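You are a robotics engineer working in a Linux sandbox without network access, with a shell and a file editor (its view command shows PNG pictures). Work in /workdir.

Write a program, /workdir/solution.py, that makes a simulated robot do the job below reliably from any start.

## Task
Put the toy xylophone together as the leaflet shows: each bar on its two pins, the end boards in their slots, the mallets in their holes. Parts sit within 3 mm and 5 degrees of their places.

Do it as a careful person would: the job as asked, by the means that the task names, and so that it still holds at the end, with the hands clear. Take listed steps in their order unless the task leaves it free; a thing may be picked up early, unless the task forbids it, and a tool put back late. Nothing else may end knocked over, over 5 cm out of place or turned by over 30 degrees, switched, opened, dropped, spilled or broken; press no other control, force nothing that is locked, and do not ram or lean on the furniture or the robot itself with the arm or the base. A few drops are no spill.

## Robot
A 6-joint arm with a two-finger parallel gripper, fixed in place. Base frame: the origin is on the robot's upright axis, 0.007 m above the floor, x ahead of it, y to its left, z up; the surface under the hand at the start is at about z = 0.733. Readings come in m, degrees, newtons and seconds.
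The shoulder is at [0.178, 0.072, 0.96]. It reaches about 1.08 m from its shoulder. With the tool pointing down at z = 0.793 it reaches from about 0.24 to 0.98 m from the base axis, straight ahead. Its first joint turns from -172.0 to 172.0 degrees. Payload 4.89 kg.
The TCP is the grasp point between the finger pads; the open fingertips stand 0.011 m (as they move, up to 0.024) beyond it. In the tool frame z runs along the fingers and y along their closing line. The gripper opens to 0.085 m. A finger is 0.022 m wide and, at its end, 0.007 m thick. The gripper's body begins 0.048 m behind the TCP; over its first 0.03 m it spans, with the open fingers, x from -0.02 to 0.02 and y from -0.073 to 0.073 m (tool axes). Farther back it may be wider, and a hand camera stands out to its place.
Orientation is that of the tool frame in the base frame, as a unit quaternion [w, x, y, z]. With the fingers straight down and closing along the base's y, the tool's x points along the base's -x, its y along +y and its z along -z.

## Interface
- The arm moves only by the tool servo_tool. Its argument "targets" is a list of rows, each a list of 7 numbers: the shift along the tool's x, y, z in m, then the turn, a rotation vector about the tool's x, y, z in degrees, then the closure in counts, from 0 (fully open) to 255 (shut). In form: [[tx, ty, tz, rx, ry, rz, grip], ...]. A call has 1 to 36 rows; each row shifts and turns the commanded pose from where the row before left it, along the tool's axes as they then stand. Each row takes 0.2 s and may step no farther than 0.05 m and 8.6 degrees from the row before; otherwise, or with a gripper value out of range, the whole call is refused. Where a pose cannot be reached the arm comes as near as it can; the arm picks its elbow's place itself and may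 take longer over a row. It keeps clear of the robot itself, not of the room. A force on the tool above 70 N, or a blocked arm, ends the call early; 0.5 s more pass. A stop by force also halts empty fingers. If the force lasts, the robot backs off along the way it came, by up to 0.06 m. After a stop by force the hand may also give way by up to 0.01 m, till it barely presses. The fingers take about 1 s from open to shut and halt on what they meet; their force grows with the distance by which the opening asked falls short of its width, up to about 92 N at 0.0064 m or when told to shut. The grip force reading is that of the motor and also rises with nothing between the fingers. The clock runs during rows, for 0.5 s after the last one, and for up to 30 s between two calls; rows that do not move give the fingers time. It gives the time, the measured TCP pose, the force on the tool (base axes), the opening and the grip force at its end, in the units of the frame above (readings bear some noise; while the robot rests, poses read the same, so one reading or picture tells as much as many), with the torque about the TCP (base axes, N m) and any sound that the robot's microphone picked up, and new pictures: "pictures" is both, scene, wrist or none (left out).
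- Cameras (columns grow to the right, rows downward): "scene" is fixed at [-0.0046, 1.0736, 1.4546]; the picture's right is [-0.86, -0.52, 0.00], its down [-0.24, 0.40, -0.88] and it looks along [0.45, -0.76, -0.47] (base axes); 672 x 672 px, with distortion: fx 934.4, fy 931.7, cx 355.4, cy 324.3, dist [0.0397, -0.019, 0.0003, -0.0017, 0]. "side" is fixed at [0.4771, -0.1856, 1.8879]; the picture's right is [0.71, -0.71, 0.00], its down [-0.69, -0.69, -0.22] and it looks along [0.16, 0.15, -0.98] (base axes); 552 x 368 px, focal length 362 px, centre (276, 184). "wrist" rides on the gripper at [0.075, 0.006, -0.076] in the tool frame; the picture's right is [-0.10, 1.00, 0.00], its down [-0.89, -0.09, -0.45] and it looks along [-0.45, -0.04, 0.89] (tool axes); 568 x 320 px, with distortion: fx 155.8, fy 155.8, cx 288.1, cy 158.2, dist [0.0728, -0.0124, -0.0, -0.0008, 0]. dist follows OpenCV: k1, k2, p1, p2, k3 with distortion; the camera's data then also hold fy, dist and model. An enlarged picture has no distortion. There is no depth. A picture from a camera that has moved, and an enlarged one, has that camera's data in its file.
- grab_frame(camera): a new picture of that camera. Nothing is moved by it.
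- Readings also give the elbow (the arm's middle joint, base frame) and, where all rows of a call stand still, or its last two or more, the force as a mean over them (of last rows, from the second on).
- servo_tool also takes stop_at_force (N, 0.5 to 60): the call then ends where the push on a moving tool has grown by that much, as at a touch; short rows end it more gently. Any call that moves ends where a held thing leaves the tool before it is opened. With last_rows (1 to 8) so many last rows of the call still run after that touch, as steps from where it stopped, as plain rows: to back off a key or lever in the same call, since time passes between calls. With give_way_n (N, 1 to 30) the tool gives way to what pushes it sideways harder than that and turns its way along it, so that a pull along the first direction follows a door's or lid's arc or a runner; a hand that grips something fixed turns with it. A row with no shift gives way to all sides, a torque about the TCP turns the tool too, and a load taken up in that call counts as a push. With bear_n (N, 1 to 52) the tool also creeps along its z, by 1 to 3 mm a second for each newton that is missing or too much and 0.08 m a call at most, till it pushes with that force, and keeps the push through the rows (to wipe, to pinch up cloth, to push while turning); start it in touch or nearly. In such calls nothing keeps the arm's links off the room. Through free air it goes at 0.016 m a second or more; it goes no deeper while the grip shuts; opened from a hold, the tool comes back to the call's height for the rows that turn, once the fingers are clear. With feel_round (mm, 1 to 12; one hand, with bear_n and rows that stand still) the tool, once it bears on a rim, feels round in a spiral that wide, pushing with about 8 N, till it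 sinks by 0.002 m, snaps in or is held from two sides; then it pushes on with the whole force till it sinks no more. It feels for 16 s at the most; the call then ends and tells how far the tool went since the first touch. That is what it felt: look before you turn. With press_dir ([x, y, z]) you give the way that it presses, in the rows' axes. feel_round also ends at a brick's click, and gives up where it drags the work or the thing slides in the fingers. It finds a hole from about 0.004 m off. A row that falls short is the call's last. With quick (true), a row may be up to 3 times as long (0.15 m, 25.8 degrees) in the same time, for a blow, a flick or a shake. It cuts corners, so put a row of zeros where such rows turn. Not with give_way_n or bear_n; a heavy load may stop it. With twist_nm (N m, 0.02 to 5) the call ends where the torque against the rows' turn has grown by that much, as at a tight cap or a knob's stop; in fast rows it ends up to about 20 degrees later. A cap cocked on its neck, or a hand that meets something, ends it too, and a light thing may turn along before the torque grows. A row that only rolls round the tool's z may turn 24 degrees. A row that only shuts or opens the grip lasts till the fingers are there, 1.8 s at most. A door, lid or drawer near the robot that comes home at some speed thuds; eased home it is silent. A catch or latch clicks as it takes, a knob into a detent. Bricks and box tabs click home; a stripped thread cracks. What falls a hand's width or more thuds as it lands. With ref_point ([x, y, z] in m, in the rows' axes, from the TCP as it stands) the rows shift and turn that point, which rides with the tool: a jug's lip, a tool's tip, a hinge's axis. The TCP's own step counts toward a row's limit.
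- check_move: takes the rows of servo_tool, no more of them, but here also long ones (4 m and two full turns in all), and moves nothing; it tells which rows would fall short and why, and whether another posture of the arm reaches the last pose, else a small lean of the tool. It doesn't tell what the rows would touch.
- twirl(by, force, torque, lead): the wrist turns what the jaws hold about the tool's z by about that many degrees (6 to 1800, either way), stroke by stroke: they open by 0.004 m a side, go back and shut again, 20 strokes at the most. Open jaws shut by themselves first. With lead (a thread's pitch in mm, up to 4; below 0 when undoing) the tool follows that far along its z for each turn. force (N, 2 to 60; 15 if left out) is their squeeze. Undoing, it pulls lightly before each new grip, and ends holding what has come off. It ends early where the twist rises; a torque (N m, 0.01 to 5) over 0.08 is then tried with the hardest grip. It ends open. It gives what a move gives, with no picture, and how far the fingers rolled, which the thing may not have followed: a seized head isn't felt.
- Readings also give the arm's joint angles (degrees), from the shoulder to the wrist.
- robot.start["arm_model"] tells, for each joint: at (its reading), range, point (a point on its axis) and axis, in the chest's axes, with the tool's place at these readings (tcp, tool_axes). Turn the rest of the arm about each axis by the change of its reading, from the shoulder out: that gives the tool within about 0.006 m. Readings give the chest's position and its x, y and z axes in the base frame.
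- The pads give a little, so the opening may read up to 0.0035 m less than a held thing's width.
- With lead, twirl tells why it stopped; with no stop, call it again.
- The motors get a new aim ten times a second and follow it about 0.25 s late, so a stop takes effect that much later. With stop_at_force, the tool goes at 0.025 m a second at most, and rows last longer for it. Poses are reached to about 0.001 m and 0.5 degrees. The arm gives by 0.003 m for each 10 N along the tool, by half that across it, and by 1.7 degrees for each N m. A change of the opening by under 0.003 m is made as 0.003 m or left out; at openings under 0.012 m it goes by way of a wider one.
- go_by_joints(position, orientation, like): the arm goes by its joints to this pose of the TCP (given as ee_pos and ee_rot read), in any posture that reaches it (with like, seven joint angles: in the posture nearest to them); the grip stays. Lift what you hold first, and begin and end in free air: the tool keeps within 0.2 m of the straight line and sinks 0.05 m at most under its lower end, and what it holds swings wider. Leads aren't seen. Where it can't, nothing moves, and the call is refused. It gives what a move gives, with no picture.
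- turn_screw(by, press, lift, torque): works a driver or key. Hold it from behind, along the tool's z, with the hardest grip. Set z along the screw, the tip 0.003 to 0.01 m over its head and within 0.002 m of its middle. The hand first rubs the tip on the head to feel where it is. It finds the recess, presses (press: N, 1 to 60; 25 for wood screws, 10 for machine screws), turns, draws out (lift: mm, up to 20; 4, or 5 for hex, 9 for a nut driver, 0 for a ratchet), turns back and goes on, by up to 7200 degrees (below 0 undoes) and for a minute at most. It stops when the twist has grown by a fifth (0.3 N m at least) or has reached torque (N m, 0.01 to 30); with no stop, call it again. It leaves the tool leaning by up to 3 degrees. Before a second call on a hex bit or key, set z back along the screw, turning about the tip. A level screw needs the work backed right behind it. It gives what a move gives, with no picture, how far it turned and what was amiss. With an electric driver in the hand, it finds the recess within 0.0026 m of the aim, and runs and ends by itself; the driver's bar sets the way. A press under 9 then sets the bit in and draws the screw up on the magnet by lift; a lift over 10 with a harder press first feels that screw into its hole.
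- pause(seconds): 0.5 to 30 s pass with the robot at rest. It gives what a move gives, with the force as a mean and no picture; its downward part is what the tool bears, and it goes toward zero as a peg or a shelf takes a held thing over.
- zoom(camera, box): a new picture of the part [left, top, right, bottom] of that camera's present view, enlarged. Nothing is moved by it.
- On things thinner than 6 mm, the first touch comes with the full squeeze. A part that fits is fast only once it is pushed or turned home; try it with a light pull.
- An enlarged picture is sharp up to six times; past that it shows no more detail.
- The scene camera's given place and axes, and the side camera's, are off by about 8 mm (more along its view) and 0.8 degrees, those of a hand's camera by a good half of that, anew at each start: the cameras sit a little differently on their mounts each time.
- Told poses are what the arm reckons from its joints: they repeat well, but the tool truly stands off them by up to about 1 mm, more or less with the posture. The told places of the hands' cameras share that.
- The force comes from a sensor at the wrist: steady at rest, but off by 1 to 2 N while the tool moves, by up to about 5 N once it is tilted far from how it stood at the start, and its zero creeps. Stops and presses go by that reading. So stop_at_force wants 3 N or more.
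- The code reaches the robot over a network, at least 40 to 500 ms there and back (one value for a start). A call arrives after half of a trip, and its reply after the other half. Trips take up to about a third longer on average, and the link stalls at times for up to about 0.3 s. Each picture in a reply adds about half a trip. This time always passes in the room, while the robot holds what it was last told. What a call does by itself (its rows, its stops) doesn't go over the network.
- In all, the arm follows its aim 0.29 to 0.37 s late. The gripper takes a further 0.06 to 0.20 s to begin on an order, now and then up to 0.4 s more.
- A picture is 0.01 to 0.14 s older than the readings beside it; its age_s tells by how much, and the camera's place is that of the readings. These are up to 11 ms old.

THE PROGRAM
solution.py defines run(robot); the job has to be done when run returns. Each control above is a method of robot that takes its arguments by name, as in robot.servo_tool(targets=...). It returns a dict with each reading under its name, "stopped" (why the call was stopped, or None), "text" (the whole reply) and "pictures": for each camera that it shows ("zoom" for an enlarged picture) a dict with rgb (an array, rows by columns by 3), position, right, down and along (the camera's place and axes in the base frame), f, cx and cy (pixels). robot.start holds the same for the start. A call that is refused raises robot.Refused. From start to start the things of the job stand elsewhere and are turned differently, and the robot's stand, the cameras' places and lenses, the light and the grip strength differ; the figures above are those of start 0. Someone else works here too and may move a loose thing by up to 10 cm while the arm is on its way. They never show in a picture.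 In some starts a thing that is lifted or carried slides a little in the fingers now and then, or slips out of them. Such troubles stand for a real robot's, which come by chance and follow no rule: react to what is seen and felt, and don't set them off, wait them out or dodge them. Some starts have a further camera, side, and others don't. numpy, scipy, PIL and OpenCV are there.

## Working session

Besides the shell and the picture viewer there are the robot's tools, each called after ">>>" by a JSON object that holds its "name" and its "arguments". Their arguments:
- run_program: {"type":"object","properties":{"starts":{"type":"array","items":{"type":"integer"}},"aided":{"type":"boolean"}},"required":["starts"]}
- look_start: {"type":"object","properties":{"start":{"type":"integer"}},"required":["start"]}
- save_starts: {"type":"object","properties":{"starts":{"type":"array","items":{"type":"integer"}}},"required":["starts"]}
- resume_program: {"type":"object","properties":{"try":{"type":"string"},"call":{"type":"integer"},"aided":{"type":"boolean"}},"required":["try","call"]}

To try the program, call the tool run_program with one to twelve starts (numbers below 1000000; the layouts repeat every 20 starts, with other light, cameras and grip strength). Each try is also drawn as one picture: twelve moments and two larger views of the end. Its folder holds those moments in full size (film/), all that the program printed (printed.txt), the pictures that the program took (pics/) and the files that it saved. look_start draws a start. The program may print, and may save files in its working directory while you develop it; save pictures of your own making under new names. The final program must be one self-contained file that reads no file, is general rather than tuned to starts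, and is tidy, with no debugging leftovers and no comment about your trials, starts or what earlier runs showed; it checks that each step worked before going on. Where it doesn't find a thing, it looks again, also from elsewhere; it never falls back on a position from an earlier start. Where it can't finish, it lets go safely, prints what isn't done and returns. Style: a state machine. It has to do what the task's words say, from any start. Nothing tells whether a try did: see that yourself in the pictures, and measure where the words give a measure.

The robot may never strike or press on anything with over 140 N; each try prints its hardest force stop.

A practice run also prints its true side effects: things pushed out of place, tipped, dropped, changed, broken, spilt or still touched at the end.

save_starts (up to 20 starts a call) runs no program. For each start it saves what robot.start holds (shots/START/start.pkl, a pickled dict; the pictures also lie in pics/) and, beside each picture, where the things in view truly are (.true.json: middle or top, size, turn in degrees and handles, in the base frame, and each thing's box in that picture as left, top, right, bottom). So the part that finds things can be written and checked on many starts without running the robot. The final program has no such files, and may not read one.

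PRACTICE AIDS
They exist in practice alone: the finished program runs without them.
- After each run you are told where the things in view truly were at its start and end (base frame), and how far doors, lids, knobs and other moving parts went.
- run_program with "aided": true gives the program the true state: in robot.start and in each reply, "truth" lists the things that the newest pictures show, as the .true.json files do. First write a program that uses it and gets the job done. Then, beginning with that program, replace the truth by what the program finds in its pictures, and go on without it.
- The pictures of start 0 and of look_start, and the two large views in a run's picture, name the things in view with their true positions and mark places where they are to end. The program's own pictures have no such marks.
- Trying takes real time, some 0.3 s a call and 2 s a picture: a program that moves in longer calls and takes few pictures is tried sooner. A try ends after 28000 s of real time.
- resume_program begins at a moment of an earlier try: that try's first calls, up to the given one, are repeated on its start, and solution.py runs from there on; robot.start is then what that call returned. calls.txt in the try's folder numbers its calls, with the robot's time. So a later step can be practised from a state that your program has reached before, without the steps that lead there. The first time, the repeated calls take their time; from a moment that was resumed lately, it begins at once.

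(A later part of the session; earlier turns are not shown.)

```bash
cd /workdir && cat src/a_head.py src/b_arm.py src/c_eye.py
```

```text
"""Puts the toy xylophone together: eight bars, two end boards, two mallets.

Everything is measured with the hand camera, by fitting edge models of the parts to
enlarged pictures. Poses are 4x4 matrices in the base frame; lengths are in metres,
except the kit's own shapes, which are in millimetres at a scale that is measured.
"""
import collections
import copy
import enum
import functools
import itertools

import cv2
import numpy as np
from scipy.spatial import cKDTree
from scipy.spatial.transform import Rotation

MM = 0.001
UP = np.array([0.0, 0.0, 1.0])
FINGERS_DOWN = np.diag([-1.0, 1.0, -1.0])


class Trouble(Exception):
    """A step did not work."""


# ------------------------------------------------------------------ geometry

def pose(position=(0, 0, 0), rotation=np.eye(3)):
    matrix = np.eye(4)
    matrix[:3, :3], matrix[:3, 3] = rotation, position
    return matrix


def turn(x=0.0, y=0.0, z=0.0):
    """Rotation matrix of a rotation vector in degrees."""
    return cv2.Rodrigues(np.radians([x, y, z]))[0]


def turn_of(rotation):
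    return Rotation.from_matrix(rotation[:3, :3]).as_rotvec(degrees=True)


def inverse(frame):
    return pose(-frame[:3, :3].T @ frame[:3, 3], frame[:3, :3].T)


def carry(frame, points):
    return np.asarray(points, float) @ frame[:3, :3].T + frame[:3, 3]


def shifted(frame, offset):
    return pose(frame[:3, 3] + offset, frame[:3, :3])


def unit(vector):
    return vector / np.maximum(np.linalg.norm(vector, axis=-1, keepdims=True), 1e-12)


def wrap(angle, period=360.0):
    return (angle + period / 2) % period - period / 2


def heading(vector):
    return np.degrees(np.arctan2(vector[1], vector[0]))


def angle_between(a, b):
    return np.degrees(np.arccos(np.clip(unit(a) @ unit(b), -1, 1)))


def hand_rotation(yaw, lean=(0.0, 0.0)):
    """Fingers down, camera looking toward yaw, the tips leaned toward base x and y."""
    return turn(lean[1], -lean[0]) @ turn(z=yaw) @ FINGERS_DOWN


def hand_angles(frame):
    """Yaw and lean of a hand pose, the yaw on the branch that the wrist can take."""
    fingers = frame[:3, 2]
    lean = unit(fingers[:2]) * angle_between(fingers, -UP)
    yaw = heading(-turn(lean[1], -lean[0]).T @ frame[:3, 0])
    middle = heading(frame[:3, 3]) - 12
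    return np.array([middle + wrap(yaw - middle), *lean])



def between(start, goal, step):
    """Hand poses on the straight way to the goal, at most a step and a small turn apart."""
    way = goal[:3, 3] - start[:3, 3]
    first, last = hand_angles(start), hand_angles(goal)
    count = int(max(np.linalg.norm(way) / step, np.abs(last - first).sum() / 7)) + 1
    poses = []
    for share in np.arange(1, count + 1) / count:
        yaw, *lean = first + share * (last - first)
        poses.append(pose(start[:3, 3] + share * way, hand_rotation(yaw, lean)))
    return poses


# ------------------------------------------------------------------ the arm

FULL_OPENING = 0.0853
STILL = [0.0] * 6


def finger_reach(opening):
    """How far the fingertips stand beyond the TCP; they swing on 57 mm links."""
    return -0.0332 + np.sqrt(0.0571 ** 2 - (opening / 2 - 0.0058) ** 2)


def wrist_roll(hand):
    return abs(hand_angles(hand)[0] - heading(hand[:3, 3]) + 12)


def reachable(hand):
    """Whether the arm's links and joints take this hand pose with a little to spare."""
    wrist = hand[:3, 3] - 0.242 * hand[:3, 2] - (0.06, 0.0, 0.96)
    radius = np.hypot(*wrist[:2])
    if radius < 0.27:
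        return False
    sideways = turn(z=heading(wrist) - np.degrees(np.arcsin(0.134 / radius)))[:, 1]
    stretch = wrist - 0.134 * sideways - 0.1 * unit(np.cross(hand[:3, 2], sideways))
    return np.linalg.norm(stretch) < 0.806 and wrist_roll(hand) < 160


def leaned_out(hand, angle):
    """The hand pose turned about the TCP so that the fingers point farther from the robot."""
    x, y = angle * unit(hand[:2, 3])
    return pose(hand[:3, 3], turn(y, -x) @ hand[:3, :3])


def within_reach(hand):
    return next(filter(reachable, (leaned_out(hand, angle) for angle in range(0, 40, 2))), hand)


class Arm:
    """Moves the hand through absolute poses and keeps the latest readings."""

    def __init__(self, robot):
        self.robot = robot
        self.reading = robot.start
        self.aim = self.hand
        self.closure = 0

    @property
    def hand(self):
        w, x, y, z = self.reading["ee_rot"]
        return pose(self.reading["ee_pos"], Rotation.from_quat([x, y, z, w]).as_matrix())

    @property
    def opening(self):
        return self.reading["grip_width"]

    @property
    def gripping(self):
        return self.opening > FULL_OPENING * (1 - self.closure / 255) + 1.5 * MM

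    def send(self, rows, **options):
        """Runs rows; tells whether the hand got to their end."""
        targets = [[*map(float, row), self.closure] for row in rows]
        self.reading = self.robot.servo_tool(targets=targets, **options)
        for row in rows:
            self.aim = self.aim @ pose(row[:3], turn(*row[3:]))
        hand = self.hand
        offset, twist = self.aim[:3, 3] - hand[:3, 3], turn_of(self.aim @ inverse(hand))
        if self.reading["stopped"] or np.linalg.norm(offset) > 8 * MM or np.linalg.norm(twist) > 3:
            self.aim = hand
            return False
        # The motors take their aim in coarse steps: the true aim lies this near the hand.
        self.aim = pose(hand[:3, 3] + np.clip(offset, -0.7 * MM, 0.7 * MM),
                        turn(*np.clip(twist, -0.35, 0.35)) @ hand[:3, :3])
        return True

    def move(self, *goals, step=0.035, **options):
        """Goes through the goals on straight lines; tells whether it got there."""
        poses = [self.aim]
        for goal in goals:
            poses += between(poses[-1], goal, step)
        steps = [inverse(a) @ b for a, b in zip(poses, poses[1:])]
        rows = [[*s[:3, 3], *turn_of(s)] for s in steps] + [STILL] * 2
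        return all(self.send(rows[i:i + 36], **options) for i in range(0, len(rows), 36))

    def feel(self, goal, force, step=2 * MM, via=()):
        """Creeps toward the goal; tells whether it got there without touching anything."""
        return self.move(*via, goal, step=step, stop_at_force=force)

    def rise(self, height, step=0.012):
        return self.move(within_reach(shifted(self.aim, height * UP)), step=step)

    def settle(self, goal, point):
        """Brings a point of the tool frame over its place at the goal, as near as the motors can."""
        for tolerance in (0.4, 0.5, 0.55, 0.6, 0.7, 0.8):
            error = (carry(goal, point) - carry(self.hand, point)) * (1, 1, 0)
            if np.linalg.norm(error) < tolerance * MM:
                return
            self.move(shifted(self.aim, 0.7 * error))

    def set_opening(self, opening):
        self.closure = int(np.clip(round(255 * (1 - opening / FULL_OPENING)), 0, 255))
        self.send([STILL] * 3)


# ------------------------------------------------------------------ the cameras

def camera_pose(picture):
    axes = np.column_stack([picture["right"], picture["down"], picture["along"]])
    return pose(picture["position"], Rotation.from_matrix(axes).as_matrix())


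class View:
    """An enlarged picture, which is free of distortion."""

    def __init__(self, eye, picture):
        self.eye = eye
        self.fingers = Fingers(eye.arm.hand, eye.arm.opening, eye.arm.opening)
        self.rgb = np.asarray(picture["rgb"], np.uint8)
        self.told = camera_pose(picture)
        self.focal = picture["f"]
        self.centre = np.array([picture["cx"], picture["cy"]]) - 0.5
        self.size = np.array(self.rgb.shape[1::-1])
        lab = cv2.cvtColor(self.rgb.astype(np.float32) / 255, cv2.COLOR_RGB2Lab)
        self.lab = cv2.GaussianBlur(lab, (0, 0), 0.7)

    @property
    def camera(self):
        return self.told @ self.eye.correction

    def pixels(self, local):
        return local[..., :2] / np.maximum(local[..., 2:], 0.01) * self.focal + self.centre

    def project(self, points):
        return self.pixels(carry(inverse(self.camera), points))

    def frames(self, pixels):
        return np.all((pixels > 3) & (pixels < self.size - 4), axis=-1)

    def shows(self, points, things=()):
        """Which points are in the picture and hidden neither by the things nor by the fingers."""
        clear = self.frames(self.project(points))
        for thing in (self.fingers, *things):
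            clear[clear] = ~hidden(thing.local(points[clear]), thing.local(self.camera[:3, 3]), thing.boxes)
        return clear

    def rays(self, pixels):
        plane = (np.reshape(pixels, (-1, 2)) - self.centre) / self.focal
        return unit(np.insert(plane, 2, 1, axis=1)) @ self.camera[:3, :3].T


class Eye:
    """A camera that takes views, with the measured correction of its told place."""

    def __init__(self, arm, name):
        self.arm, self.name = arm, name
        self.lens = arm.robot.grab_frame(camera=name)["pictures"][name]
        self.told_mount = inverse(self.carrier) @ camera_pose(self.lens)
        self.correction = np.eye(4)

    @property
    def carrier(self):
        return self.arm.hand if self.name == "wrist" else np.eye(4)

    @property
    def mount(self):
        return self.told_mount @ self.correction

    def look(self, points):
        """A view that takes in these points, as far as the camera sees them."""
        lens = self.lens
        local = carry(inverse(self.carrier @ self.mount), points)
        plane = np.clip(local[:, :2] / np.maximum(local[:, 2:], 0.01), [-1.4, -1.0], [1.4, 1.0])
        k1, k2 = lens.get("dist", (0, 0))[:2]
        radius = np.minimum((plane ** 2).sum(1, keepdims=True), 2.0)
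        pixels = plane * (1 + k1 * radius + k2 * radius ** 2) * lens["f"] + [lens["cx"], lens["cy"]]
        size = np.array(lens["rgb"].shape[1::-1])
        low, high = np.clip([pixels.min(0) - 2, pixels.max(0) + 2], 0, size)
        half = np.maximum(high - low, size / 6) / 2
        middle = np.clip((low + high) / 2, half, size - half)
        box = [int(round(value)) for value in (*(middle - half), *(middle + half))]
        return View(self, self.arm.robot.zoom(camera=self.name, box=box)["pictures"]["zoom"])

    def look_ahead(self):
        """A wide view of all that lies in front of the fingers."""
        return self.look(carry(self.carrier, self.mount[:3, 3] + np.array([[0.16, 0, 1], [-0.75, 0, 1]])))
```

```bash
cd /workdir && cat src/d_shapes.py src/e_fit.py
```

```text
# ------------------------------------------------------------------ shapes, in millimetres
# An edge sample is a row: point (3), tangent (3), kind.

CREASE, OUTLINE, HOLE = 0, 1, 2
PLATE_TOP, FELT_TOP, END_TOP, PIN_TOP = 24.0, 63.5, 69.8, 86.0
BAR_SEAT, SLOT_FLOOR, SOCKET_FLOOR = 64.2, 50.4, 6.1
SLOT_X, SOCKET_X, SOCKET_Y = 143.2, 105.1, 66.0
MAT_THICKNESS = 10.7 * MM
BAR_COLOURS = [("red", 28), ("orange", 53), ("yellow", 85), ("green", 139),
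               ("teal", 197), ("blue", 287), ("purple", 310), ("pink", 356)]
BOARD_PROFILE = np.array([(17.9, 0), (17.9, 20), (29.9, 20), (35.6, 35.6), (31.0, 56.8), (13.6, 76.3), (0, 98)])


def bar_length(index):
    return 135.0 - 6 * index


def line(start, end, kind=OUTLINE, gap=4.0):
    start, end = np.array(start, float), np.array(end, float)
    count = max(int(np.linalg.norm(end - start) / gap), 1)
    shares = (np.arange(count)[:, None] + 0.7) / (count + 0.4)
    return np.hstack([start + shares * (end - start), np.tile([*unit(end - start), kind], (count, 1))])


def ring(x, y, z, radius, count, kind=OUTLINE):
    angles = np.arange(count) * 2 * np.pi / count
    cos, sin, zero = np.cos(angles), np.sin(angles), np.zeros(count)
    return np.column_stack([x + radius * cos, y + radius * sin, zero + z, -sin, cos, zero, zero + kind])


def rectangle(x, z, half_x, half_y, kind=OUTLINE, gap=4.0):
    corners = [(x + i * half_x, j * half_y, z) for i, j in ((-1, -1), (1, -1), (1, 1), (-1, 1))]
    return np.vstack([line(corners[i - 1], corners[i], kind, gap) for i in range(4)])


def rod(eye, x, y, radius, bottom, top, gap=4.0):
    """The two sides of an upright cylinder as seen from the eye."""
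    side = radius * unit(np.array([y - eye[1], eye[0] - x, 0.0]))
    return np.vstack([line(sign * side + (x, y, bottom), sign * side + (x, y, top), gap=gap)
                      for sign in (-1, 1)])


def hidden(points, eye, boxes):
    """Which points lie behind any of the boxes, each given by two corners."""
    way = (eye - points)[:, None] + 1e-9
    first = (boxes[:, 0] + 0.6 - points[:, None]) / way
    second = (boxes[:, 1] - 0.6 - points[:, None]) / way
    enter = np.maximum(np.minimum(first, second).max(2), 0)
    return (enter < np.minimum(np.maximum(first, second).min(2), 1)).any(1)


def block(x, y, half_x, half_y, bottom, top):
    return [(x - half_x, y - half_y, bottom), (x + half_x, y + half_y, top)]


class Prism:
    """Edges of an anticlockwise profile in x and z, drawn out along y."""

    def __init__(self, profile, half, gap):
        corners = np.insert(np.array(profile, float), 1, 0, axis=1)
        ways = unit(np.roll(corners, -1, 0) - corners)
        across = np.array([0.0, 1.0, 0.0])
        walls = np.cross(across, ways)
        edges, faces = [], []
        for i, (start, end) in enumerate(zip(corners, np.roll(corners, -1, 0))):
            pieces = [(start + half * s, end + half * s, s) for s in (across, -across)]
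            if np.cross(ways[i], ways[i - 1])[1] > 0.8:
                pieces.append((start - half * across, start + half * across, walls[i - 1]))
            for a, b, other in pieces:
                edges.append(line(a, b, gap=gap if other[1] else gap / 2))
                faces += [(walls[i], other)] * len(edges[-1])
        self.edges, self.faces = np.vstack(edges), np.array(faces)

    def seen_from(self, eye):
        facing = (np.einsum("nfk,nk->nf", self.faces, eye - self.edges[:, :3]) > 0).sum(1)
        edges = self.edges.copy()
        edges[facing == 2, 6] = CREASE
        return edges[facing > 0]


class Thing:
    """Something of known shape, with its pose and its size in metres per model millimetre."""

    boxes = np.zeros((0, 2, 3))
    level_edges = np.zeros((0, 7))

    def __init__(self, frame, size):
        self.frame = frame
        self.size = np.ones(3) * size
        self.support = 0.0

    def at(self, frame):
        twin = copy.copy(self)
        twin.frame = frame
        return twin

    def place(self, points):
        return carry(self.frame, np.asarray(points, float) * self.size)

    def local(self, points):
        return (points - self.frame[:3, 3]) @ self.frame[:3, :3] / self.size

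    def corners(self, margin=0):
        low, high = self.boxes[:, 0].min(0) - margin, self.boxes[:, 1].max(0) + margin
        return self.place(list(itertools.product(*zip(low, high))))

    @property
    def middle(self):
        return self.corners().mean(0)

    def surface(self):
        """Points on the tops and the sides of its boxes."""
        points = []
        for low, high in self.boxes:
            gap = np.clip((high - low).min() / 3, 3, 8)
            axes = [np.linspace(a, b, int((b - a) / gap) + 2) for a, b in zip(low, high)]
            grid = np.stack(np.meshgrid(*axes), -1).reshape(-1, 3)
            points.append(grid[(grid[:, :2] == low[:2]).any(1) | (grid == high).any(1)])
        return self.place(np.vstack(points))

    def edges(self, eye):
        """Its edge samples as seen from a point in its own frame."""
        return self.level_edges


class Fingers(Thing):
    """The room that the fingers and their links take as they close from an opening to a width."""

    def __init__(self, frame, opening, width):
        super().__init__(frame, MM)
        outer, inner, tip = opening / 2 / MM, width / 2 / MM, finger_reach(width) / MM
        finger = [(11, inner, outer + 7.5, tip - 9, tip), (12, inner, outer + 15, tip - 40, tip - 8),
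                  (20, inner, outer + 32, tip - 58, tip - 38), (20, 0, outer / 2 + 51, tip - 75, tip - 56),
                  (20, 0, 72, -95, tip - 72)]
        self.boxes = np.array([[(-x, y0, z0), (x, y1, z1)] for x, near, far, z0, z1 in finger
                               for y0, y1 in ((near, far), (-far, -near))])


class Palm(Thing):
    """The gripper's housing and the camera on it."""

    boxes = np.array([block(0, 0, 42, 46, -170, -62), block(76, 0, 36, 34, -125, -64),
                      block(-50, 0, 12, 25, -130, -75)])


class Body(Thing):
    """The sound box; its x axis runs toward the narrow end."""

    pins = [((i - 3.5) * 30, side * 0.28 * bar_length(i)) for i in range(8) for side in (-1, 1)]
    boxes = np.array(
        [block(0, 0, 130, 80, 0, PLATE_TOP)]
        + [block(x, 0, 21.5, 39 - 0.056 * x, PLATE_TOP, FELT_TOP) for x in np.arange(-2.5, 3) * 43]
        + [block(x, 0, 15, half, 46, END_TOP) for x, half in ((-SLOT_X, 45.6), (SLOT_X, 29.8))]
        + [block(x, y, 2, 2, FELT_TOP, PIN_TOP) for x, y in pins])
    level_edges = np.vstack(
        [rectangle(0, PLATE_TOP, 130, 80, gap=7)]
        + [rectangle(x, END_TOP, 14.9, half) for x, half in ((-SLOT_X, 45.6), (SLOT_X, 29.8))]
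        + [rectangle(x, END_TOP, 4.6, 18.75, HOLE, 3) for x in (-SLOT_X, SLOT_X)]
        + [ring(SOCKET_X, y, PLATE_TOP, 5.45, 16, HOLE) for y in (-SOCKET_Y, SOCKET_Y)]
        + [line((-120, side * 38.6 + edge, FELT_TOP), (120, side * 25.2 + edge, FELT_TOP), gap=7)
           for side in (-1, 1) for edge in (-4.9, 4.9)])

    def edges(self, eye):
        pins = [rod(eye, x, y, 1.9, FELT_TOP, PIN_TOP - 4, 6) for x, y in self.pins]
        return np.vstack([self.level_edges] + pins)


class Mat(Thing):
    """The felt board under the kit; its edges are those of the felt, inside a light rim."""

    boxes = np.array([block(0, 0, 400, 134, -MAT_THICKNESS / MM, 0)])
    level_edges = rectangle(0, 0, 394, 128, HOLE, 10)


class Holder(Thing):
    """The block in which an end board and a mallet are supplied."""

    boxes = np.array([block(0, 0, 60, 30, 0, 25)])
    level_edges = rectangle(0, 25, 60, 30)


Grip = collections.namedtuple("Grip", "point axis width depth spare cost")
Grip.__doc__ = "The pads close along the axis and reach a depth below the point, less by the spare at most."


class Part(Thing):
    """A thing that goes to its home, a point in the body's frame, from straight above."""

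    name = ""
    paints = []                 # Lab hues, or None for black, each with points that show it
    long_axes = ()
    sways = [(0, 0, 0)]         # where fits start: turns about x and y, and the pivot's height
    grips = []
    rests = []                  # the ways in which it lies, as rotation vectors
    symmetry = (90, 270)        # its headings at home, against the body
    entry = 20.0                # how far it slides into its place
    drop = 0.0                  # how far short of its place it may be let go

    def __init__(self, size, home):
        super().__init__(np.eye(4), size)
        self.home = home
        self.known = self.seated = False

    def homes(self, body):
        return [pose(body.place(self.home), body.frame[:3, :3] @ turn(z=yaw)) for yaw in self.symmetry]

    def misfit(self, body):
        """How far its foot or its top is from its place, and by how many degrees it is turned."""
        home = self.at(self.homes(body)[0])
        ends = np.outer([self.boxes[..., 2].min(), self.boxes[..., 2].max()], UP)
        offsets = self.place(ends) - home.place(ends)
        angles = [wrap(angle_between(self.frame[:3, i], home.frame[:3, i]), 180) for i in self.long_axes]
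        return np.linalg.norm(offsets, axis=1).max(), np.abs(angles).max()

    def guided(self, body):
        """Whether it sits in a hole or on pins, and so can only move along its own z axis."""
        return angle_between(self.frame[:3, 2], UP) < 10

    def upright(self, frame):
        """Of the frames that describe the same placing, the one that is most like that at home."""
        return frame

    def swayed(self, x, y, height):
        pivot = pose(height * self.size * UP)
        return self.at(self.frame @ pivot @ pose(rotation=turn(x, y)) @ inverse(pivot))

    def resting(self, rest, spot, yaw=0.0):
        """The part with its middle over a spot of a level surface."""
        turned = self.at(pose(rotation=turn(z=yaw) @ turn(*rest)))
        foot = [*turned.middle[:2], turned.surface()[:, 2].min()]
        return self.at(shifted(turned.frame, np.subtract(spot, foot)))


class Bar(Part):
    long_axes = (0,)
    sways = [(0, 0, 0), (18, 0, 0), (-18, 0, 0)]
    rests = [(0, 0, 0), (90, 0, 0)]
    parked = [(0, 0, 0), (50, 0, 0), (-50, 0, 0)]
    entry = PIN_TOP - BAR_SEAT
    drop = 14.0

    def __init__(self, size, index):
        super().__init__(size, ((index - 3.5) * 30, 0, BAR_SEAT + 6))
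        colour, hue = BAR_COLOURS[index]
        self.name = f"{colour} bar"
        half = bar_length(index) / 2
        self.boxes = np.array([block(0, 0, half, 12, -6, 6)])
        self.prism = Prism([(-half, -5.9), (half, -5.9), (half, 5.9), (-half, 5.9)], 12, 4)
        self.holes = {side: np.vstack([ring(x * 0.56 * half, 0, 6 * side, 2.65, 14, HOLE) for x in (-1, 1)])
                      for side in (-1, 1)}
        self.paints = [(hue, [(x * half, y, 3) for x in (-0.8, -0.3, 0, 0.3, 0.8) for y in (-4, 4)])]
        self.grips = [Grip((x, 0, 0), axis, width, depth, 5, abs(x) / 16)
                      for x in range(-56, 57, 8) if abs(x) < half - 8
                      for axis, width, depth in (((0, 1, 0), 24, 3.5), ((0, 0, 1), 12, -3))]

    def guided(self, body):
        x, y, z = body.local(self.frame[:3, 3]) - self.home
        return np.hypot(x, y) < 2.5 and z < self.entry - 4 and self.misfit(body)[1] < 10

    def upright(self, frame):
        return frame if frame[2, 2] > 0 else frame @ pose(rotation=turn(x=180))

    def edges(self, eye):
        holes = [edges for side, edges in self.holes.items() if side * unit(eye)[2] > 0.3]
        return np.vstack([self.prism.seen_from(eye)] + holes)


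class Board(Part):
    name = "end board"
    prism = Prism(np.vstack([BOARD_PROFILE, BOARD_PROFILE[-2::-1] * (-1, 1)]), 4, 3)
    boxes = np.array([block(0, 0, half, 4, bottom, top) for half, bottom, top in (
        (18, 0, 71), (30, 20, 57), (34, 31, 44), (24, 20, 64), (11, 20, 80), (6, 20, 88), (2, 20, 97))])
    paints = [(80, [(x, 0, z) for x in (-15, 0, 15) for z in (35, 45, 55)])]
    long_axes = (0, 2)
    grips = [Grip((0, 0, 72), (0, 1, 0), 8, 4, 8, 0), Grip((0, 0, 38), (1, 0, 0), 70, 3.5, 2, 2)]
    rests = [(90, 0, 0)]
    parked = [(90, 0, 0), (-90, 0, 0), (0, 0, 0)]

    def edges(self, eye):
        return self.prism.seen_from(eye)


class Mallet(Part):
    name = "mallet"
    boxes = np.array([block(0, 0, 4, 4, 0, 117), block(0, 0, 9.3, 9.3, 115, 129.8),
                      block(0, 0, 12.6, 5, 115, 129.8), block(0, 0, 5, 12.6, 115, 129.8)])
    paints = [(None, ring(0, 0, 122, 8, 8)[:, :3]), (65, [(0, 0, z) for z in range(10, 80, 8)])]
    long_axes = (2,)
    sways = [(0, 0, 0)] + [turn(z=yaw) @ (5.5, 0, pivot) for pivot in (9, 122) for yaw in range(0, 360, 45)]
    grips = [Grip((0, 0, 122), turn(z=yaw)[:, 0], 26, 10, 5, 0) for yaw in range(0, 180, 15)]
    rests = [(86, 0, 0)]
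    parked = [86 * turn(z=yaw)[:, 0] for yaw in range(0, 360, 15)]
    symmetry = range(0, 360, 15)

    def edges(self, eye):
        rims = []
        for z, radius, outward in ((129.3, 12.6, 1), (114.8, 12.6, -1), (0.5, 4.6, -1)):
            rim = ring(0, 0, z, radius, 28)
            far_side = outward * (eye[2] - z) > 0
            rims.append(rim[(rim[:, :2] @ eye[:2] < radius ** 2) == far_side])
        return np.vstack([rod(eye, 0, 0, 5, 1, 114), rod(eye, 0, 0, 13, 116, 128)] + rims)

# ------------------------------------------------------------------ fitting shapes to views

def sample(image, pixels):
    pixels = np.asarray(pixels, np.float32)
    flat = pixels.reshape(len(pixels), -1, 2)
    values = cv2.remap(image, flat, None, cv2.INTER_LINEAR, borderMode=cv2.BORDER_REPLICATE)
    return values.reshape(*pixels.shape[:-1], -1)


def visible_edges(thing, view, others):
    edges = thing.edges(thing.local(view.camera[:3, 3]))
    return edges[view.shows(thing.place(edges[:, :3]), (thing, *others))]


def match(thing, edges, view, reach):
    """Looks across each edge sample for the picture's edge, about this many metres far.

    Gives the offsets in pixels, the edges' strengths, the reach in pixels, and how the
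    offsets change as the samples move in the camera's frame.
    """
    to_camera = inverse(view.camera)
    local = carry(to_camera, thing.place(edges[:, :3]))
    pixels = view.pixels(local)
    along = unit(view.pixels(carry(to_camera, thing.place(edges[:, :3] + 0.1 * edges[:, 3:6]))) - pixels)
    across = along[:, ::-1] * (-1, 1)
    gain = view.focal / np.maximum(local[:, 2], 0.01)
    spread = np.clip(reach * gain, 1.0, 40.0)
    steps = np.arange(-int(2 * spread.max()) - 4, int(2 * spread.max()) + 5)
    grid = (pixels[:, None, None] + steps[:, None, None] * across[:, None, None]
            + np.array([[-1.3], [0], [1.3]]) * along[:, None, None])
    profile = sample(view.lab, grid).mean(2)
    slope = (profile[:, 2:] - profile[:, :-2]) / 2
    strength = np.linalg.norm(slope, axis=2) * ((edges[:, 6:] != HOLE) | (slope[..., 0] > 0))
    left, peak, right = strength[:, :-2], strength[:, 1:-1], strength[:, 2:]
    offsets = steps[2:-2] + np.clip(0.5 * (left - right) / np.minimum(left - 2 * peak + right, -1e-6), -1, 1)
    peak = np.maximum(peak - 0.5, 0) * ((peak >= left) & (peak > right))
    best = (np.sqrt(peak) * np.exp(-0.5 * (offsets / spread[:, None]) ** 2)).argmax(1)
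    rows = np.arange(len(edges))
    depthwise = -(across * local[:, :2]).sum(1) * gain / view.focal
    return (offsets[rows, best], peak[rows, best] * view.frames(pixels), spread,
            np.column_stack([across, depthwise]) * gain[:, None], local)


def fit(thing, views, reaches, others=(), shift=20, tilt=0, yaw=20, stretch=0, scale=0, mount=0):
    """A copy of the thing, moved so that its edges lie on those of the views.

    The search narrows through the reaches (mm). The other arguments say how far it may shift
    (mm) and turn (degrees) about its own axes, stretch along them and scale (shares). With
    mount, the camera's place on the hand is corrected too. The copy's support is the share
    of its edges that were found.
    """
    thing = thing.at(thing.frame)
    ones = np.ones(3)
    leeway = np.concatenate([ones * shift * MM, np.radians([*(ones[:2] * tilt), yaw]), ones * stretch,
                             [scale], ones * mount * 2 * MM, ones * mount * np.radians(0.4)])
    total, seen = np.zeros(len(leeway)), []
    for number, reach in enumerate(np.repeat(reaches, 2)):
        if number % 4 == 0:
            seen = [(view, visible_edges(thing, view, others)) for view in views]
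            seen = [(view, edges) for view, edges in seen if len(edges) >= 12]
        normal, pull = np.eye(len(leeway)), -total
        for view, edges in seen:
            offsets, strength, spread, slope, local = match(thing, edges, view, reach * MM)
            own = slope @ view.camera[:3, :3].T @ thing.frame[:3, :3]
            arms = edges[:, :3] * thing.size
            jacobian = leeway * np.column_stack([own, np.cross(arms, own), arms * own, (arms * own).sum(1),
                                                 -slope, -np.cross(local, slope)])
            weights = np.minimum(strength / 2, 1) / (1 + (2 * offsets / spread) ** 2) / spread
            normal = normal + jacobian.T @ (jacobian * weights[:, None])
            pull = pull + jacobian.T @ (weights * offsets)
        step = np.linalg.solve(normal, pull)
        total += step
        step = step * leeway
        thing.frame = thing.frame @ pose(step[:3], turn(*np.degrees(step[3:6])))
        thing.size = thing.size * (1 + step[6:9] + step[9])
        if mount:
            eye = views[0].eye
            eye.correction = eye.correction @ pose(step[10:13], turn(*np.degrees(step[13:])))
    thing.support = support(thing, views, others)
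    return thing


def support(thing, views, others=(), kinds=(OUTLINE, HOLE)):
    """The share of the thing's edges that the views show where they belong."""
    found = []
    for view in views:
        edges = visible_edges(thing, view, others)
        edges = edges[np.isin(edges[:, 6], kinds)]
        if len(edges):
            offsets, strength, spread, _, _ = match(thing, edges, view, 0.9 * MM)
            found += list((np.abs(offsets) < spread) * np.minimum(strength, 1))
    return float(np.sum(found) / max(len(found), 12))


class Plan:
    """Top views of an area, in which level outlines are searched for."""

    CELL = 2.5 * MM

    def __init__(self, views, low, high):
        self.views = views
        self.low = np.array(low[:2], float)
        self.cells = tuple(int(n) for n in (np.array(high[:2]) - self.low) / self.CELL)
        self.maps = {}

    def top_view(self, view, height):
        """The view's colours laid onto a level plane, and where it has any."""
        to_camera = inverse(view.camera)
        lens = np.array([[view.focal, 0, view.centre[0]], [0, view.focal, view.centre[1]], [0, 0, 1]])
        warp = lens @ np.column_stack([to_camera[:3, :2] * self.CELL, carry(to_camera, [*self.low, height])])
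        flags = cv2.INTER_LINEAR | cv2.WARP_INVERSE_MAP
        inside = cv2.warpPerspective(np.ones(view.lab.shape[:2], np.uint8), warp, self.cells, flags=flags)
        return cv2.warpPerspective(view.lab, warp, self.cells, flags=flags), cv2.erode(inside, np.ones((5, 5)))

    def edge_map(self, height):
        """Edges on which the views agree at this height, as vectors of twice their angle."""
        level = round(height / (4 * MM))
        if level not in self.maps:
            total, count = 0.0, 0.5
            for view in self.views:
                image, inside = self.top_view(view, level * 4 * MM)
                dx, dy = (cv2.Sobel(image, -1, i, 1 - i, scale=0.125) for i in (1, 0))
                xx, yy, xy = (np.einsum("ijk,ijk->ij", a, b) for a, b in ((dx, dx), (dy, dy), (dx, dy)))
                total = total + np.dstack([yy - xx, -2 * xy]) * (inside / (xx + yy + 6))[..., None]
                count = count + inside[..., None].astype(np.float32)
            self.maps[level] = total / count
        return self.maps[level]

    def sweep(self, thing, yaws, count):
        """The places where the thing's outline fits best, when it is slid and turned level."""
        middle = thing.middle
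        edges = thing.edges(thing.local(middle + 10 * UP))
        points, ways = thing.place(edges[:, :3]), edges[:, 3:6] @ thing.frame[:3, :3].T
        level = (np.abs(ways[:, 2]) < 0.7) & (edges[:, 6] != CREASE)
        points, ways = points[level], ways[level]
        pad = int(np.linalg.norm(points - middle, axis=1).max() / self.CELL) + 2
        heights, layers = np.unique(np.round(points[:, 2] / (4 * MM)), return_inverse=True)
        angles = np.radians(np.arange(24) * 15)
        maps = [[np.pad(self.edge_map(height * 4 * MM) @ np.float32([np.cos(a), np.sin(a)]), pad)
                 for a in angles] for height in heights]
        columns, rows = self.cells
        best, best_yaw = np.zeros((2, rows, columns), np.float32)
        for yaw in yaws:
            cells = np.round((points - middle) @ turn(z=yaw).T / self.CELL).astype(int) + pad
            bins = np.round((heading(ways.T) + yaw) / 7.5).astype(int) % 24
            score = np.zeros_like(best)
            for (column, row, _), layer, direction in zip(cells, layers, bins):
                score += maps[layer][direction][row:row + rows, column:column + columns]
            best_yaw[score > best] = yaw
            best = np.maximum(best, score)
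        peaks = np.argwhere((best == cv2.dilate(best, np.ones((11, 11)))) & (best > 0))
        found = []
        for row, column in sorted(peaks, key=lambda peak: -best[tuple(peak)])[:count]:
            spot = [*(self.low + self.CELL * np.array([column, row])), middle[2]]
            found.append(thing.at(pose(spot, turn(z=best_yaw[row, column])) @ shifted(thing.frame, -middle)))
            found[-1].support = best[row, column] / len(points)
        return found
```

```bash
cd /workdir && cat src/f_find.py src/g_plan.py src/h_scene.py
```

```text
# ------------------------------------------------------------------ finding things in views

AREA = (0.25, -0.8), (1.15, 0.72)
SURE, LIKELY = 0.75, 0.58        # supports of a fitted shape


def showing(views, thing):
    return [view for view in views if view.frames(view.project(thing.middle))]


def strongest(things):
    return sorted(things, key=lambda thing: -thing.support)


def distance(thing, other):
    return np.linalg.norm(thing.middle - other.middle)


def plan_around(views, thing, radius):
    return Plan(showing(views, thing), thing.middle - radius, thing.middle + radius)


def find_body(views):
    """Sweeps for the body, then tries heights and scales; corrects the camera's mount with it."""
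    plan, eye = Plan(views, *AREA), views[0].eye
    eye.correction = np.eye(4)
    shapes = [Body(pose(height * UP), size * MM) for size in (0.93, 0.98, 1.03, 1.08)
              for height in np.arange(0.726, 0.78, 0.01)]
    rough = strongest(guess for shape in shapes[1::3] for guess in plan.sweep(shape, range(0, 360, 4), 1))[0]
    plan, trials = plan_around(views, rough, 0.22), []
    yaws = heading(rough.frame[:3, 0]) + np.array([-2, 0, 2, 178, 180, 182])
    for guess in [guess for shape in shapes for guess in plan.sweep(shape, yaws, 1)]:
        eye.correction = np.eye(4)
        trials.append((fit(guess, plan.views, (6, 4, 3, 2, 1), scale=0.03, mount=1), eye.correction))
    body, eye.correction = max(trials, key=lambda trial: trial[0].support)
    return body


def find_camera(view, body, others):
    """Corrects a fixed camera's place by the body in its view; tells whether that worked."""
    eye, trials = view.eye, []
    for swing in sorted(itertools.product(np.arange(-7, 8) * 0.4, repeat=2), key=np.linalg.norm):
        eye.correction = pose(rotation=turn(*swing))
        seen = fit(body, [view], (6, 4, 3, 2, 1, 0.6), others, shift=0, yaw=0, mount=3)
        trials.append((seen.support, eye.correction))
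        if seen.support > SURE:
            break
    best, eye.correction = max(trials, key=lambda trial: trial[0])
    return best > 0.5


def find_mat(views, body):
    """Sweeps for the mat under the body: first for its width and heading, then for its length."""
    plan, mat = plan_around(views, body, 0.5), Mat(body.frame, MM)
    for axis, step, yaws in ((1, 0.03, range(-30, 31)), (0, 0.01, (-0.5, 0, 0.5))):
        sizes = [np.where(np.arange(3) == axis, share * MM, mat.size) for share in np.arange(0.91, 1.1, step)]
        mat = strongest(guess for size in sizes for guess in plan.sweep(Mat(mat.frame, size), yaws, 1))[0]
    within = Mat(mat.frame, mat.size * (0.99, 0.97, 1))
    return fit(within, views, (5, 3, 2, 1), [body], shift=(20, 20, 0), stretch=(0.05, 0.05, 0))


def painted(part, views, others):
    """Whether the views show the part's colours where the part is supposed to be."""
    for hue, points in part.paints:
        points, votes = part.place(points), [False]
        for view in views:
            light, *tint = sample(view.lab, view.project(points))[view.shows(points, others)].T
            if hue is None:
                votes += list((light < 35) & (np.hypot(*tint) < 12))
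            else:
                votes += list((np.hypot(*tint) > 9) & (np.abs(wrap(heading(tint) - hue)) < 42))
        if np.mean(votes) <= (0.8 if hue is None else 0.5):
            return False
    return True


def refine(part, views, others):
    """The part fitted freely; without support if its colour or its length belie it."""
    stretch = (0.1 * isinstance(part, Bar), 0, 0)
    best = fit(part, views, (1.5, 1), others, tilt=20, stretch=stretch)
    for sway in part.sways:
        trial = fit(part.swayed(*sway), views, (5, 3, 2, 1), others, tilt=20, stretch=stretch)
        if trial.support > best.support + 0.02:
            best = trial
        if best.support > 0.85:
            break
    found = fit(part.at(best.frame), views, (1.5, 1), others, tilt=20)
    found.support *= abs(best.size[0] / part.size[0] - 1) < 0.023 and painted(found, views, others)
    return found


def guesses_in_holders(part, plan, body):
    """Places where an end board or a mallet may stand, each with its holder."""
    holders = [holder for height in (0, -MAT_THICKNESS) for holder in plan.sweep(
        Holder(shifted(body.frame, height * UP), body.size), range(0, 180, 3), 10)]
    for holder in strongest(holders):
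        holder = fit(holder, plan.views, (4, 3, 2, 1), [body], shift=(20, 20, 0))
        for side in (1, -1) if holder.support > 0.5 else ():
            foot = holder.place((side * (30 if isinstance(part, Board) else 40), 0, 5))
            yield part.at(pose(foot, holder.frame[:3, :3] @ turn(z=90))), holder


def guesses_lying(part, plan, body):
    """Places where the part may lie: on the table or the mat, or else on top of something."""
    for heights in (MAT_THICKNESS * np.array([-1, -0.5, 0]), np.arange(1, 11) * 0.009):
        for rest in part.rests:
            shapes = [part.resting(rest, body.frame[:3, 3] + height * UP) for height in heights]
            yaws = range(0, 180 if isinstance(part, Bar) else 360, 4)
            guesses = strongest(guess for shape in shapes for guess in plan.sweep(shape, yaws, 20))
            for guess in itertools.islice((g for g in guesses if painted(g, plan.views, [body])), 10):
                yield guess, None


def find_part(part, plan, body, others):
    """The part where the views show it best, and the holder that it stands in, if any."""
    at_home = [(part.at(part.homes(body)[0]), None)]
    in_holders = [] if isinstance(part, Bar) else guesses_in_holders(part, plan, body)
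    best, least = (None, None), LIKELY
    for guess, holder in itertools.chain(at_home, in_holders, guesses_lying(part, plan, body)):
        found = refine(guess, showing(plan.views, guess), others + [holder] * bool(holder))
        if found.support > least and all(distance(found, other) > 0.008 for other in others):
            best, least = (found, holder), found.support
        if least > SURE:
            break
    return best


def triangulate(views):
    """Points in space at which the features of neighbouring views meet."""
    sift, points = cv2.SIFT_create(contrastThreshold=0.015), [np.zeros((0, 3))]
    features = [(view, *sift.detectAndCompute(view.rgb, None)) for view in views]
    for (a, spots_a, looks_a), (b, spots_b, looks_b) in itertools.combinations(features, 2):
        base = b.camera[:3, 3] - a.camera[:3, 3]
        if 0.05 < np.linalg.norm(base) < 0.3 and min(len(spots_a), len(spots_b)) > 1:
            pairs = [first for first, second in cv2.BFMatcher().knnMatch(looks_a, looks_b, k=2)
                     if first.distance < 0.8 * second.distance]
            rays_a = a.rays([spots_a[pair.queryIdx].pt for pair in pairs])
            rays_b = b.rays([spots_b[pair.trainIdx].pt for pair in pairs])
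            normals = np.cross(rays_a, rays_b)
            depths = (np.cross(base, rays_b) * normals).sum(1) / np.maximum((normals ** 2).sum(1), 1e-9)
            meet = (np.abs(unit(normals) @ base) < 1.5 * MM) & (depths > 0.15) & (depths < 1)
            points.append((a.camera[:3, 3] + rays_a * depths[:, None])[meet])
    return np.vstack(points)


def find_clutter(views, relief):
    """Whatever else stands on the table, such as the leaflet, as a set of columns."""
    points = triangulate(views)
    points = points[(points[:, 2] > relief.floor + 0.03) & (relief.widened(15).at(points) < relief.floor + 0.015)]
    points = np.unique(np.round(points / 0.004), axis=0) * 0.004
    points = points[cKDTree(points).query_ball_point(points, 0.03, return_length=True) >= 4]
    clutter = Thing(pose(relief.floor * UP), MM)
    clutter.boxes = np.array([block(x, y, 0.13 * z, 0.13 * z, 0, 1.06 * z) for x, y, z in clutter.local(points)])
    return clutter


# ------------------------------------------------------------------ planning the hand's poses

class Relief:
    """The heights of all that stands on the table, on a millimetre grid."""

    ORIGIN, SHAPE = np.array([0.1, -1.0]), np.array([1250, 1900])

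    def __init__(self, floor, things):
        self.floor = floor
        self.heights = np.full(self.SHAPE, floor, np.float32)
        for thing in things:
            for low, high in thing.boxes:
                self.add(thing, low, high)

    def cells(self, points):
        return np.clip(np.round((points[..., :2] - self.ORIGIN) / MM).astype(int), 0, self.SHAPE - 1)

    def add(self, thing, low, high):
        """Raises the cells to where their vertical lines leave a box of the thing."""
        cells = self.cells(thing.place(list(itertools.product(*zip(low, high)))))
        window = tuple(map(slice, cells.min(0), cells.max(0) + 1))
        feet = thing.local(np.insert(np.dstack(np.mgrid[window]) * MM + self.ORIGIN, 2, 0, axis=2))
        up = thing.frame[2, :3] / thing.size + 1e-9
        first, second = (low - feet) / up, (high - feet) / up
        enter, leave = np.minimum(first, second).max(2), np.maximum(first, second).min(2)
        self.heights[window] = np.maximum(self.heights[window], leave * (enter < leave))

    def widened(self, cells):
        twin = copy.copy(self)
        twin.heights = cv2.dilate(self.heights, cv2.getStructuringElement(cv2.MORPH_ELLIPSE, (2 * cells + 1,) * 2))
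        return twin

    def at(self, points):
        return self.heights[tuple(self.cells(points).T)]

    def gap(self, points):
        """How far the points could sink before one of them touches."""
        return (points[:, 2] - self.at(points)).min()


@functools.lru_cache(maxsize=64)
def hand_points(opening, width):
    return np.vstack([Fingers(np.eye(4), opening, width).surface(), Palm(np.eye(4), MM).surface()])


def lean_of(hand):
    return angle_between(hand[:3, 2], -UP)


Grasp = collections.namedtuple("Grasp", "cost hand way grip width opening")
Release = collections.namedtuple("Release", "cost hand short")
LET_GO = 7 * MM


class Planner:
    """Chooses hand poses for a part that are within reach and clear of all else."""

    def __init__(self, relief, body):
        self.body = body
        self.tight, self.roomy = relief.widened(1), relief.widened(4)

    def release(self, hold, width, places, drop):
        """The best way to bring a held part to one of the places, or short of it by the drop at most."""
        points, options = hand_points(width + LET_GO, width), []
        for place in places:
            hand = place @ inverse(hold)
            if lean_of(hand) < 56 and reachable(hand) and reachable(shifted(hand, 0.04 * UP)):
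                short = max(1.2 * MM - self.tight.gap(carry(hand, points)), 0)
                cramped = self.roomy.gap(carry(hand, points)) + short < 0
                if short <= drop:
                    options.append(Release(lean_of(hand) / 30 + wrist_roll(hand) / 90 + cramped, hand, short))
        return min(options, key=lambda option: option.cost, default=None)

    def approaches(self, part, grips):
        """The hand in many attitudes on the grips, each with its way in; the plainest come first."""
        options, rolls = [], [0] if part.guided(self.body) else range(-20, 21, 4)
        for grip, side in itertools.product(grips, (1, -1)):
            closing = side * part.frame[:3, :3] @ grip.axis
            slope, yaw = 90 - angle_between(closing, UP), heading(closing) - 90
            plain = grip.cost + abs(slope) / 20 + abs(wrap(yaw - heading(part.frame[:3, 3]))) / 120
            options += [(plain + abs(pitch) / 15 + abs(roll) / 2, grip, yaw, slope + roll, pitch)
                        for pitch in range(-48, 49, 6) for roll in rolls if abs(slope + roll) < 42]
        for cost, grip, yaw, roll, pitch in sorted(options, key=lambda option: option[0]):
            upright = turn(z=yaw) @ turn(x=roll)
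            rotation = upright @ turn(y=pitch) @ FINGERS_DOWN
            corner = 11 * MM * np.array([pitch / 64, 0, -abs(np.sin(np.radians(pitch)))])
            tip = part.place(grip.point) - upright @ (corner + grip.depth * part.size[0] * UP)
            hand = pose(tip - finger_reach(grip.width * part.size[0]) * rotation[:, 2], rotation)
            if reachable(shifted(hand, 0.03 * UP)):
                yield cost, hand, -upright[:, 2], grip

    def grasp(self, part):
        """The best grasp, by far preferring one with which the part can be put in its place."""
        best, least = None, np.inf
        for plain, hand, way, grip in self.approaches(part, part.grips):
            if plain >= least:
                break
            width = grip.width * part.size[0]
            for play, narrow in ((13 * MM, 0), (6 * MM, 0.8)):
                opening = min(width + play, FULL_OPENING)
                points = carry(hand, hand_points(opening, width))
                rise = max(0.8 * MM - self.tight.gap(points), 0)
                if rise > grip.spare * MM or self.tight.gap(points - 0.03 * way) < 0:
                    continue
                raised = shifted(hand, -rise / -way[2] * way)
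                cost = plain + narrow + 0.6 * rise / MM + 2 * (self.roomy.gap(points) + rise < 0)
                if cost < least:
                    release = self.release(held_pose(part, raised, grip), width,
                                           part.homes(self.body), part.drop * part.size[0])
                    cost += release.cost if release else 12
                if cost < least:
                    best, least = Grasp(cost, raised, way, grip, width, opening), cost
        return best

    def touch(self, part):
        """The shut hand with its tips on top of the part's middle, or None."""
        top = [*part.middle[:2], Relief(0, [part]).at(part.middle)]
        axes = [axis for axis in np.eye(3) if abs(part.frame[2, :3] @ axis) < 0.7]
        for _, hand, _, _ in self.approaches(part, [Grip(part.local(top), axis, 0, 0, 0, 0) for axis in axes]):
            if self.tight.gap(carry(hand, hand_points(0, 0))) > 0:
                return hand
        return None

    def slide(self, part):
        """The shortest free level shift after which the part can be grasped, or None."""
        inner = part.middle + 0.85 * (part.surface() - part.middle)
        ceiling = max(self.tight.at(inner).max(), self.tight.floor) + 2 * MM
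        for length in (0.025, 0.05, 0.08, 0.11):
            options = []
            for yaw in range(0, 360, 30):
                shift = length * turn(z=yaw)[:, 0]
                if all(self.tight.at(inner + share * shift).max() < ceiling for share in np.linspace(0, 1.1, 12)):
                    grasp = self.grasp(part.at(shifted(part.frame, shift)))
                    options += [(grasp.cost, shift)] if grasp else []
            if options:
                return min(options, key=lambda option: option[0])[1]
        return None


def held_pose(part, hand, grip):
    """The part's pose in the tool frame, once the pads have centred it and turned it to their plane."""
    hold = inverse(hand) @ part.frame
    point, axis = part.at(hold).place(grip.point), hold[:3, :3] @ grip.axis
    across = np.array([0.0, np.sign(axis[1]), 0.0])
    swing = turn(*unit(np.cross(axis, across)) * angle_between(axis, across))
    return pose(point * (1, 0, 1), swing) @ shifted(hold, -point)


# ------------------------------------------------------------------ what is known of the table

class Scene:
    """The body, the mat, the holders, the clutter, and the parts in the leaflet's order."""

    def __init__(self, body, views):
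        size = body.size
        self.body, self.mat = body, find_mat(views, body)
        self.holders, self.clutter = [], Thing(np.eye(4), MM)
        self.parts = ([Bar(size, index) for index in range(8)]
                      + [Board(size, (x, 0, SLOT_FLOOR)) for x in (-SLOT_X, SLOT_X)]
                      + [Mallet(size, (SOCKET_X, y, SOCKET_FLOOR)) for y in (SOCKET_Y, -SOCKET_Y)])

    @property
    def level(self):
        return self.body.frame[2, 3]

    @property
    def known(self):
        return [part for part in self.parts if part.known]

    def others(self, part=None):
        return [self.body, *self.holders, *(other for other in self.known if other is not part)]

    def relief(self, without=None):
        return Relief(self.level - MAT_THICKNESS, [self.mat, self.clutter, *self.others(without)])

    def planner(self, part):
        return Planner(self.relief(without=part), self.body)

    def track_body(self, views, guess=None):
        """Fits the body anew, and moves the parts on it along; tells whether the views show it."""
        body = fit(guess or self.body, views, (3, 2, 1, 0.6), self.known + self.holders, shift=(5, 5, 0), yaw=2)
        if body.support < 0.5:
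            return False
        for part in self.parts:
            if part.seated:
                part.frame = body.frame @ inverse(self.body.frame) @ part.frame
        self.body = body
        return True

    def track(self, part, views):
        """Fits the part anew; tells whether it is about where it was."""
        found = refine(part, views, self.others(part))
        part.known = found.support > LIKELY
        if part.known:
            part.frame = part.upright(found.frame)
        return part.known

    def update(self, views, held=None):
        """Checks the things that the views cover, and looks for those that are missing."""
        plan = Plan(views, *AREA)
        if len(showing(views, self.body)) > 1 and not self.track_body(views):
            for guess in plan.sweep(self.body, range(0, 360, 2), 1):
                self.track_body(views, guess)
        for part in self.known:
            if not part.seated and part is not held and len(showing(views, part)) > 1:
                self.track(part, showing(views, part))
        for part in reversed(self.parts):
            found, holder = (None, None) if part.known else find_part(part, plan, self.body, self.others())
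            if found:
                part.frame, part.known = part.upright(found.frame), True
            if holder:
                self.holders = [old for old in self.holders if distance(old, holder) > 0.13] + [holder]

    def pair_up(self):
        """Gives each of two like parts the nearer home."""
        for a, b in (self.parts[8:10], self.parts[10:]):
            if a.known and b.known and (a.middle - b.middle) @ (self.body.place(a.home) - self.body.place(b.home)) < 0:
                a.frame, b.frame = b.frame, a.frame

    def free_spots(self):
        """Places on the bare table along the mat's near side, the roomiest first."""
        relief, side = self.relief(), np.sign(self.mat.local(np.zeros(3))[1])
        spots = self.mat.place([(x, side * 215, -MAT_THICKNESS / MM) for x in (0, -90, 90, -180, 180, -270, 270)])
        around = np.vstack([ring(0, 0, 0, radius, 60)[:, :3] for radius in np.arange(0, 0.08, 0.008)])
        return [spot for spot in spots if relief.gap(spot + around) > -2 * MM]
```

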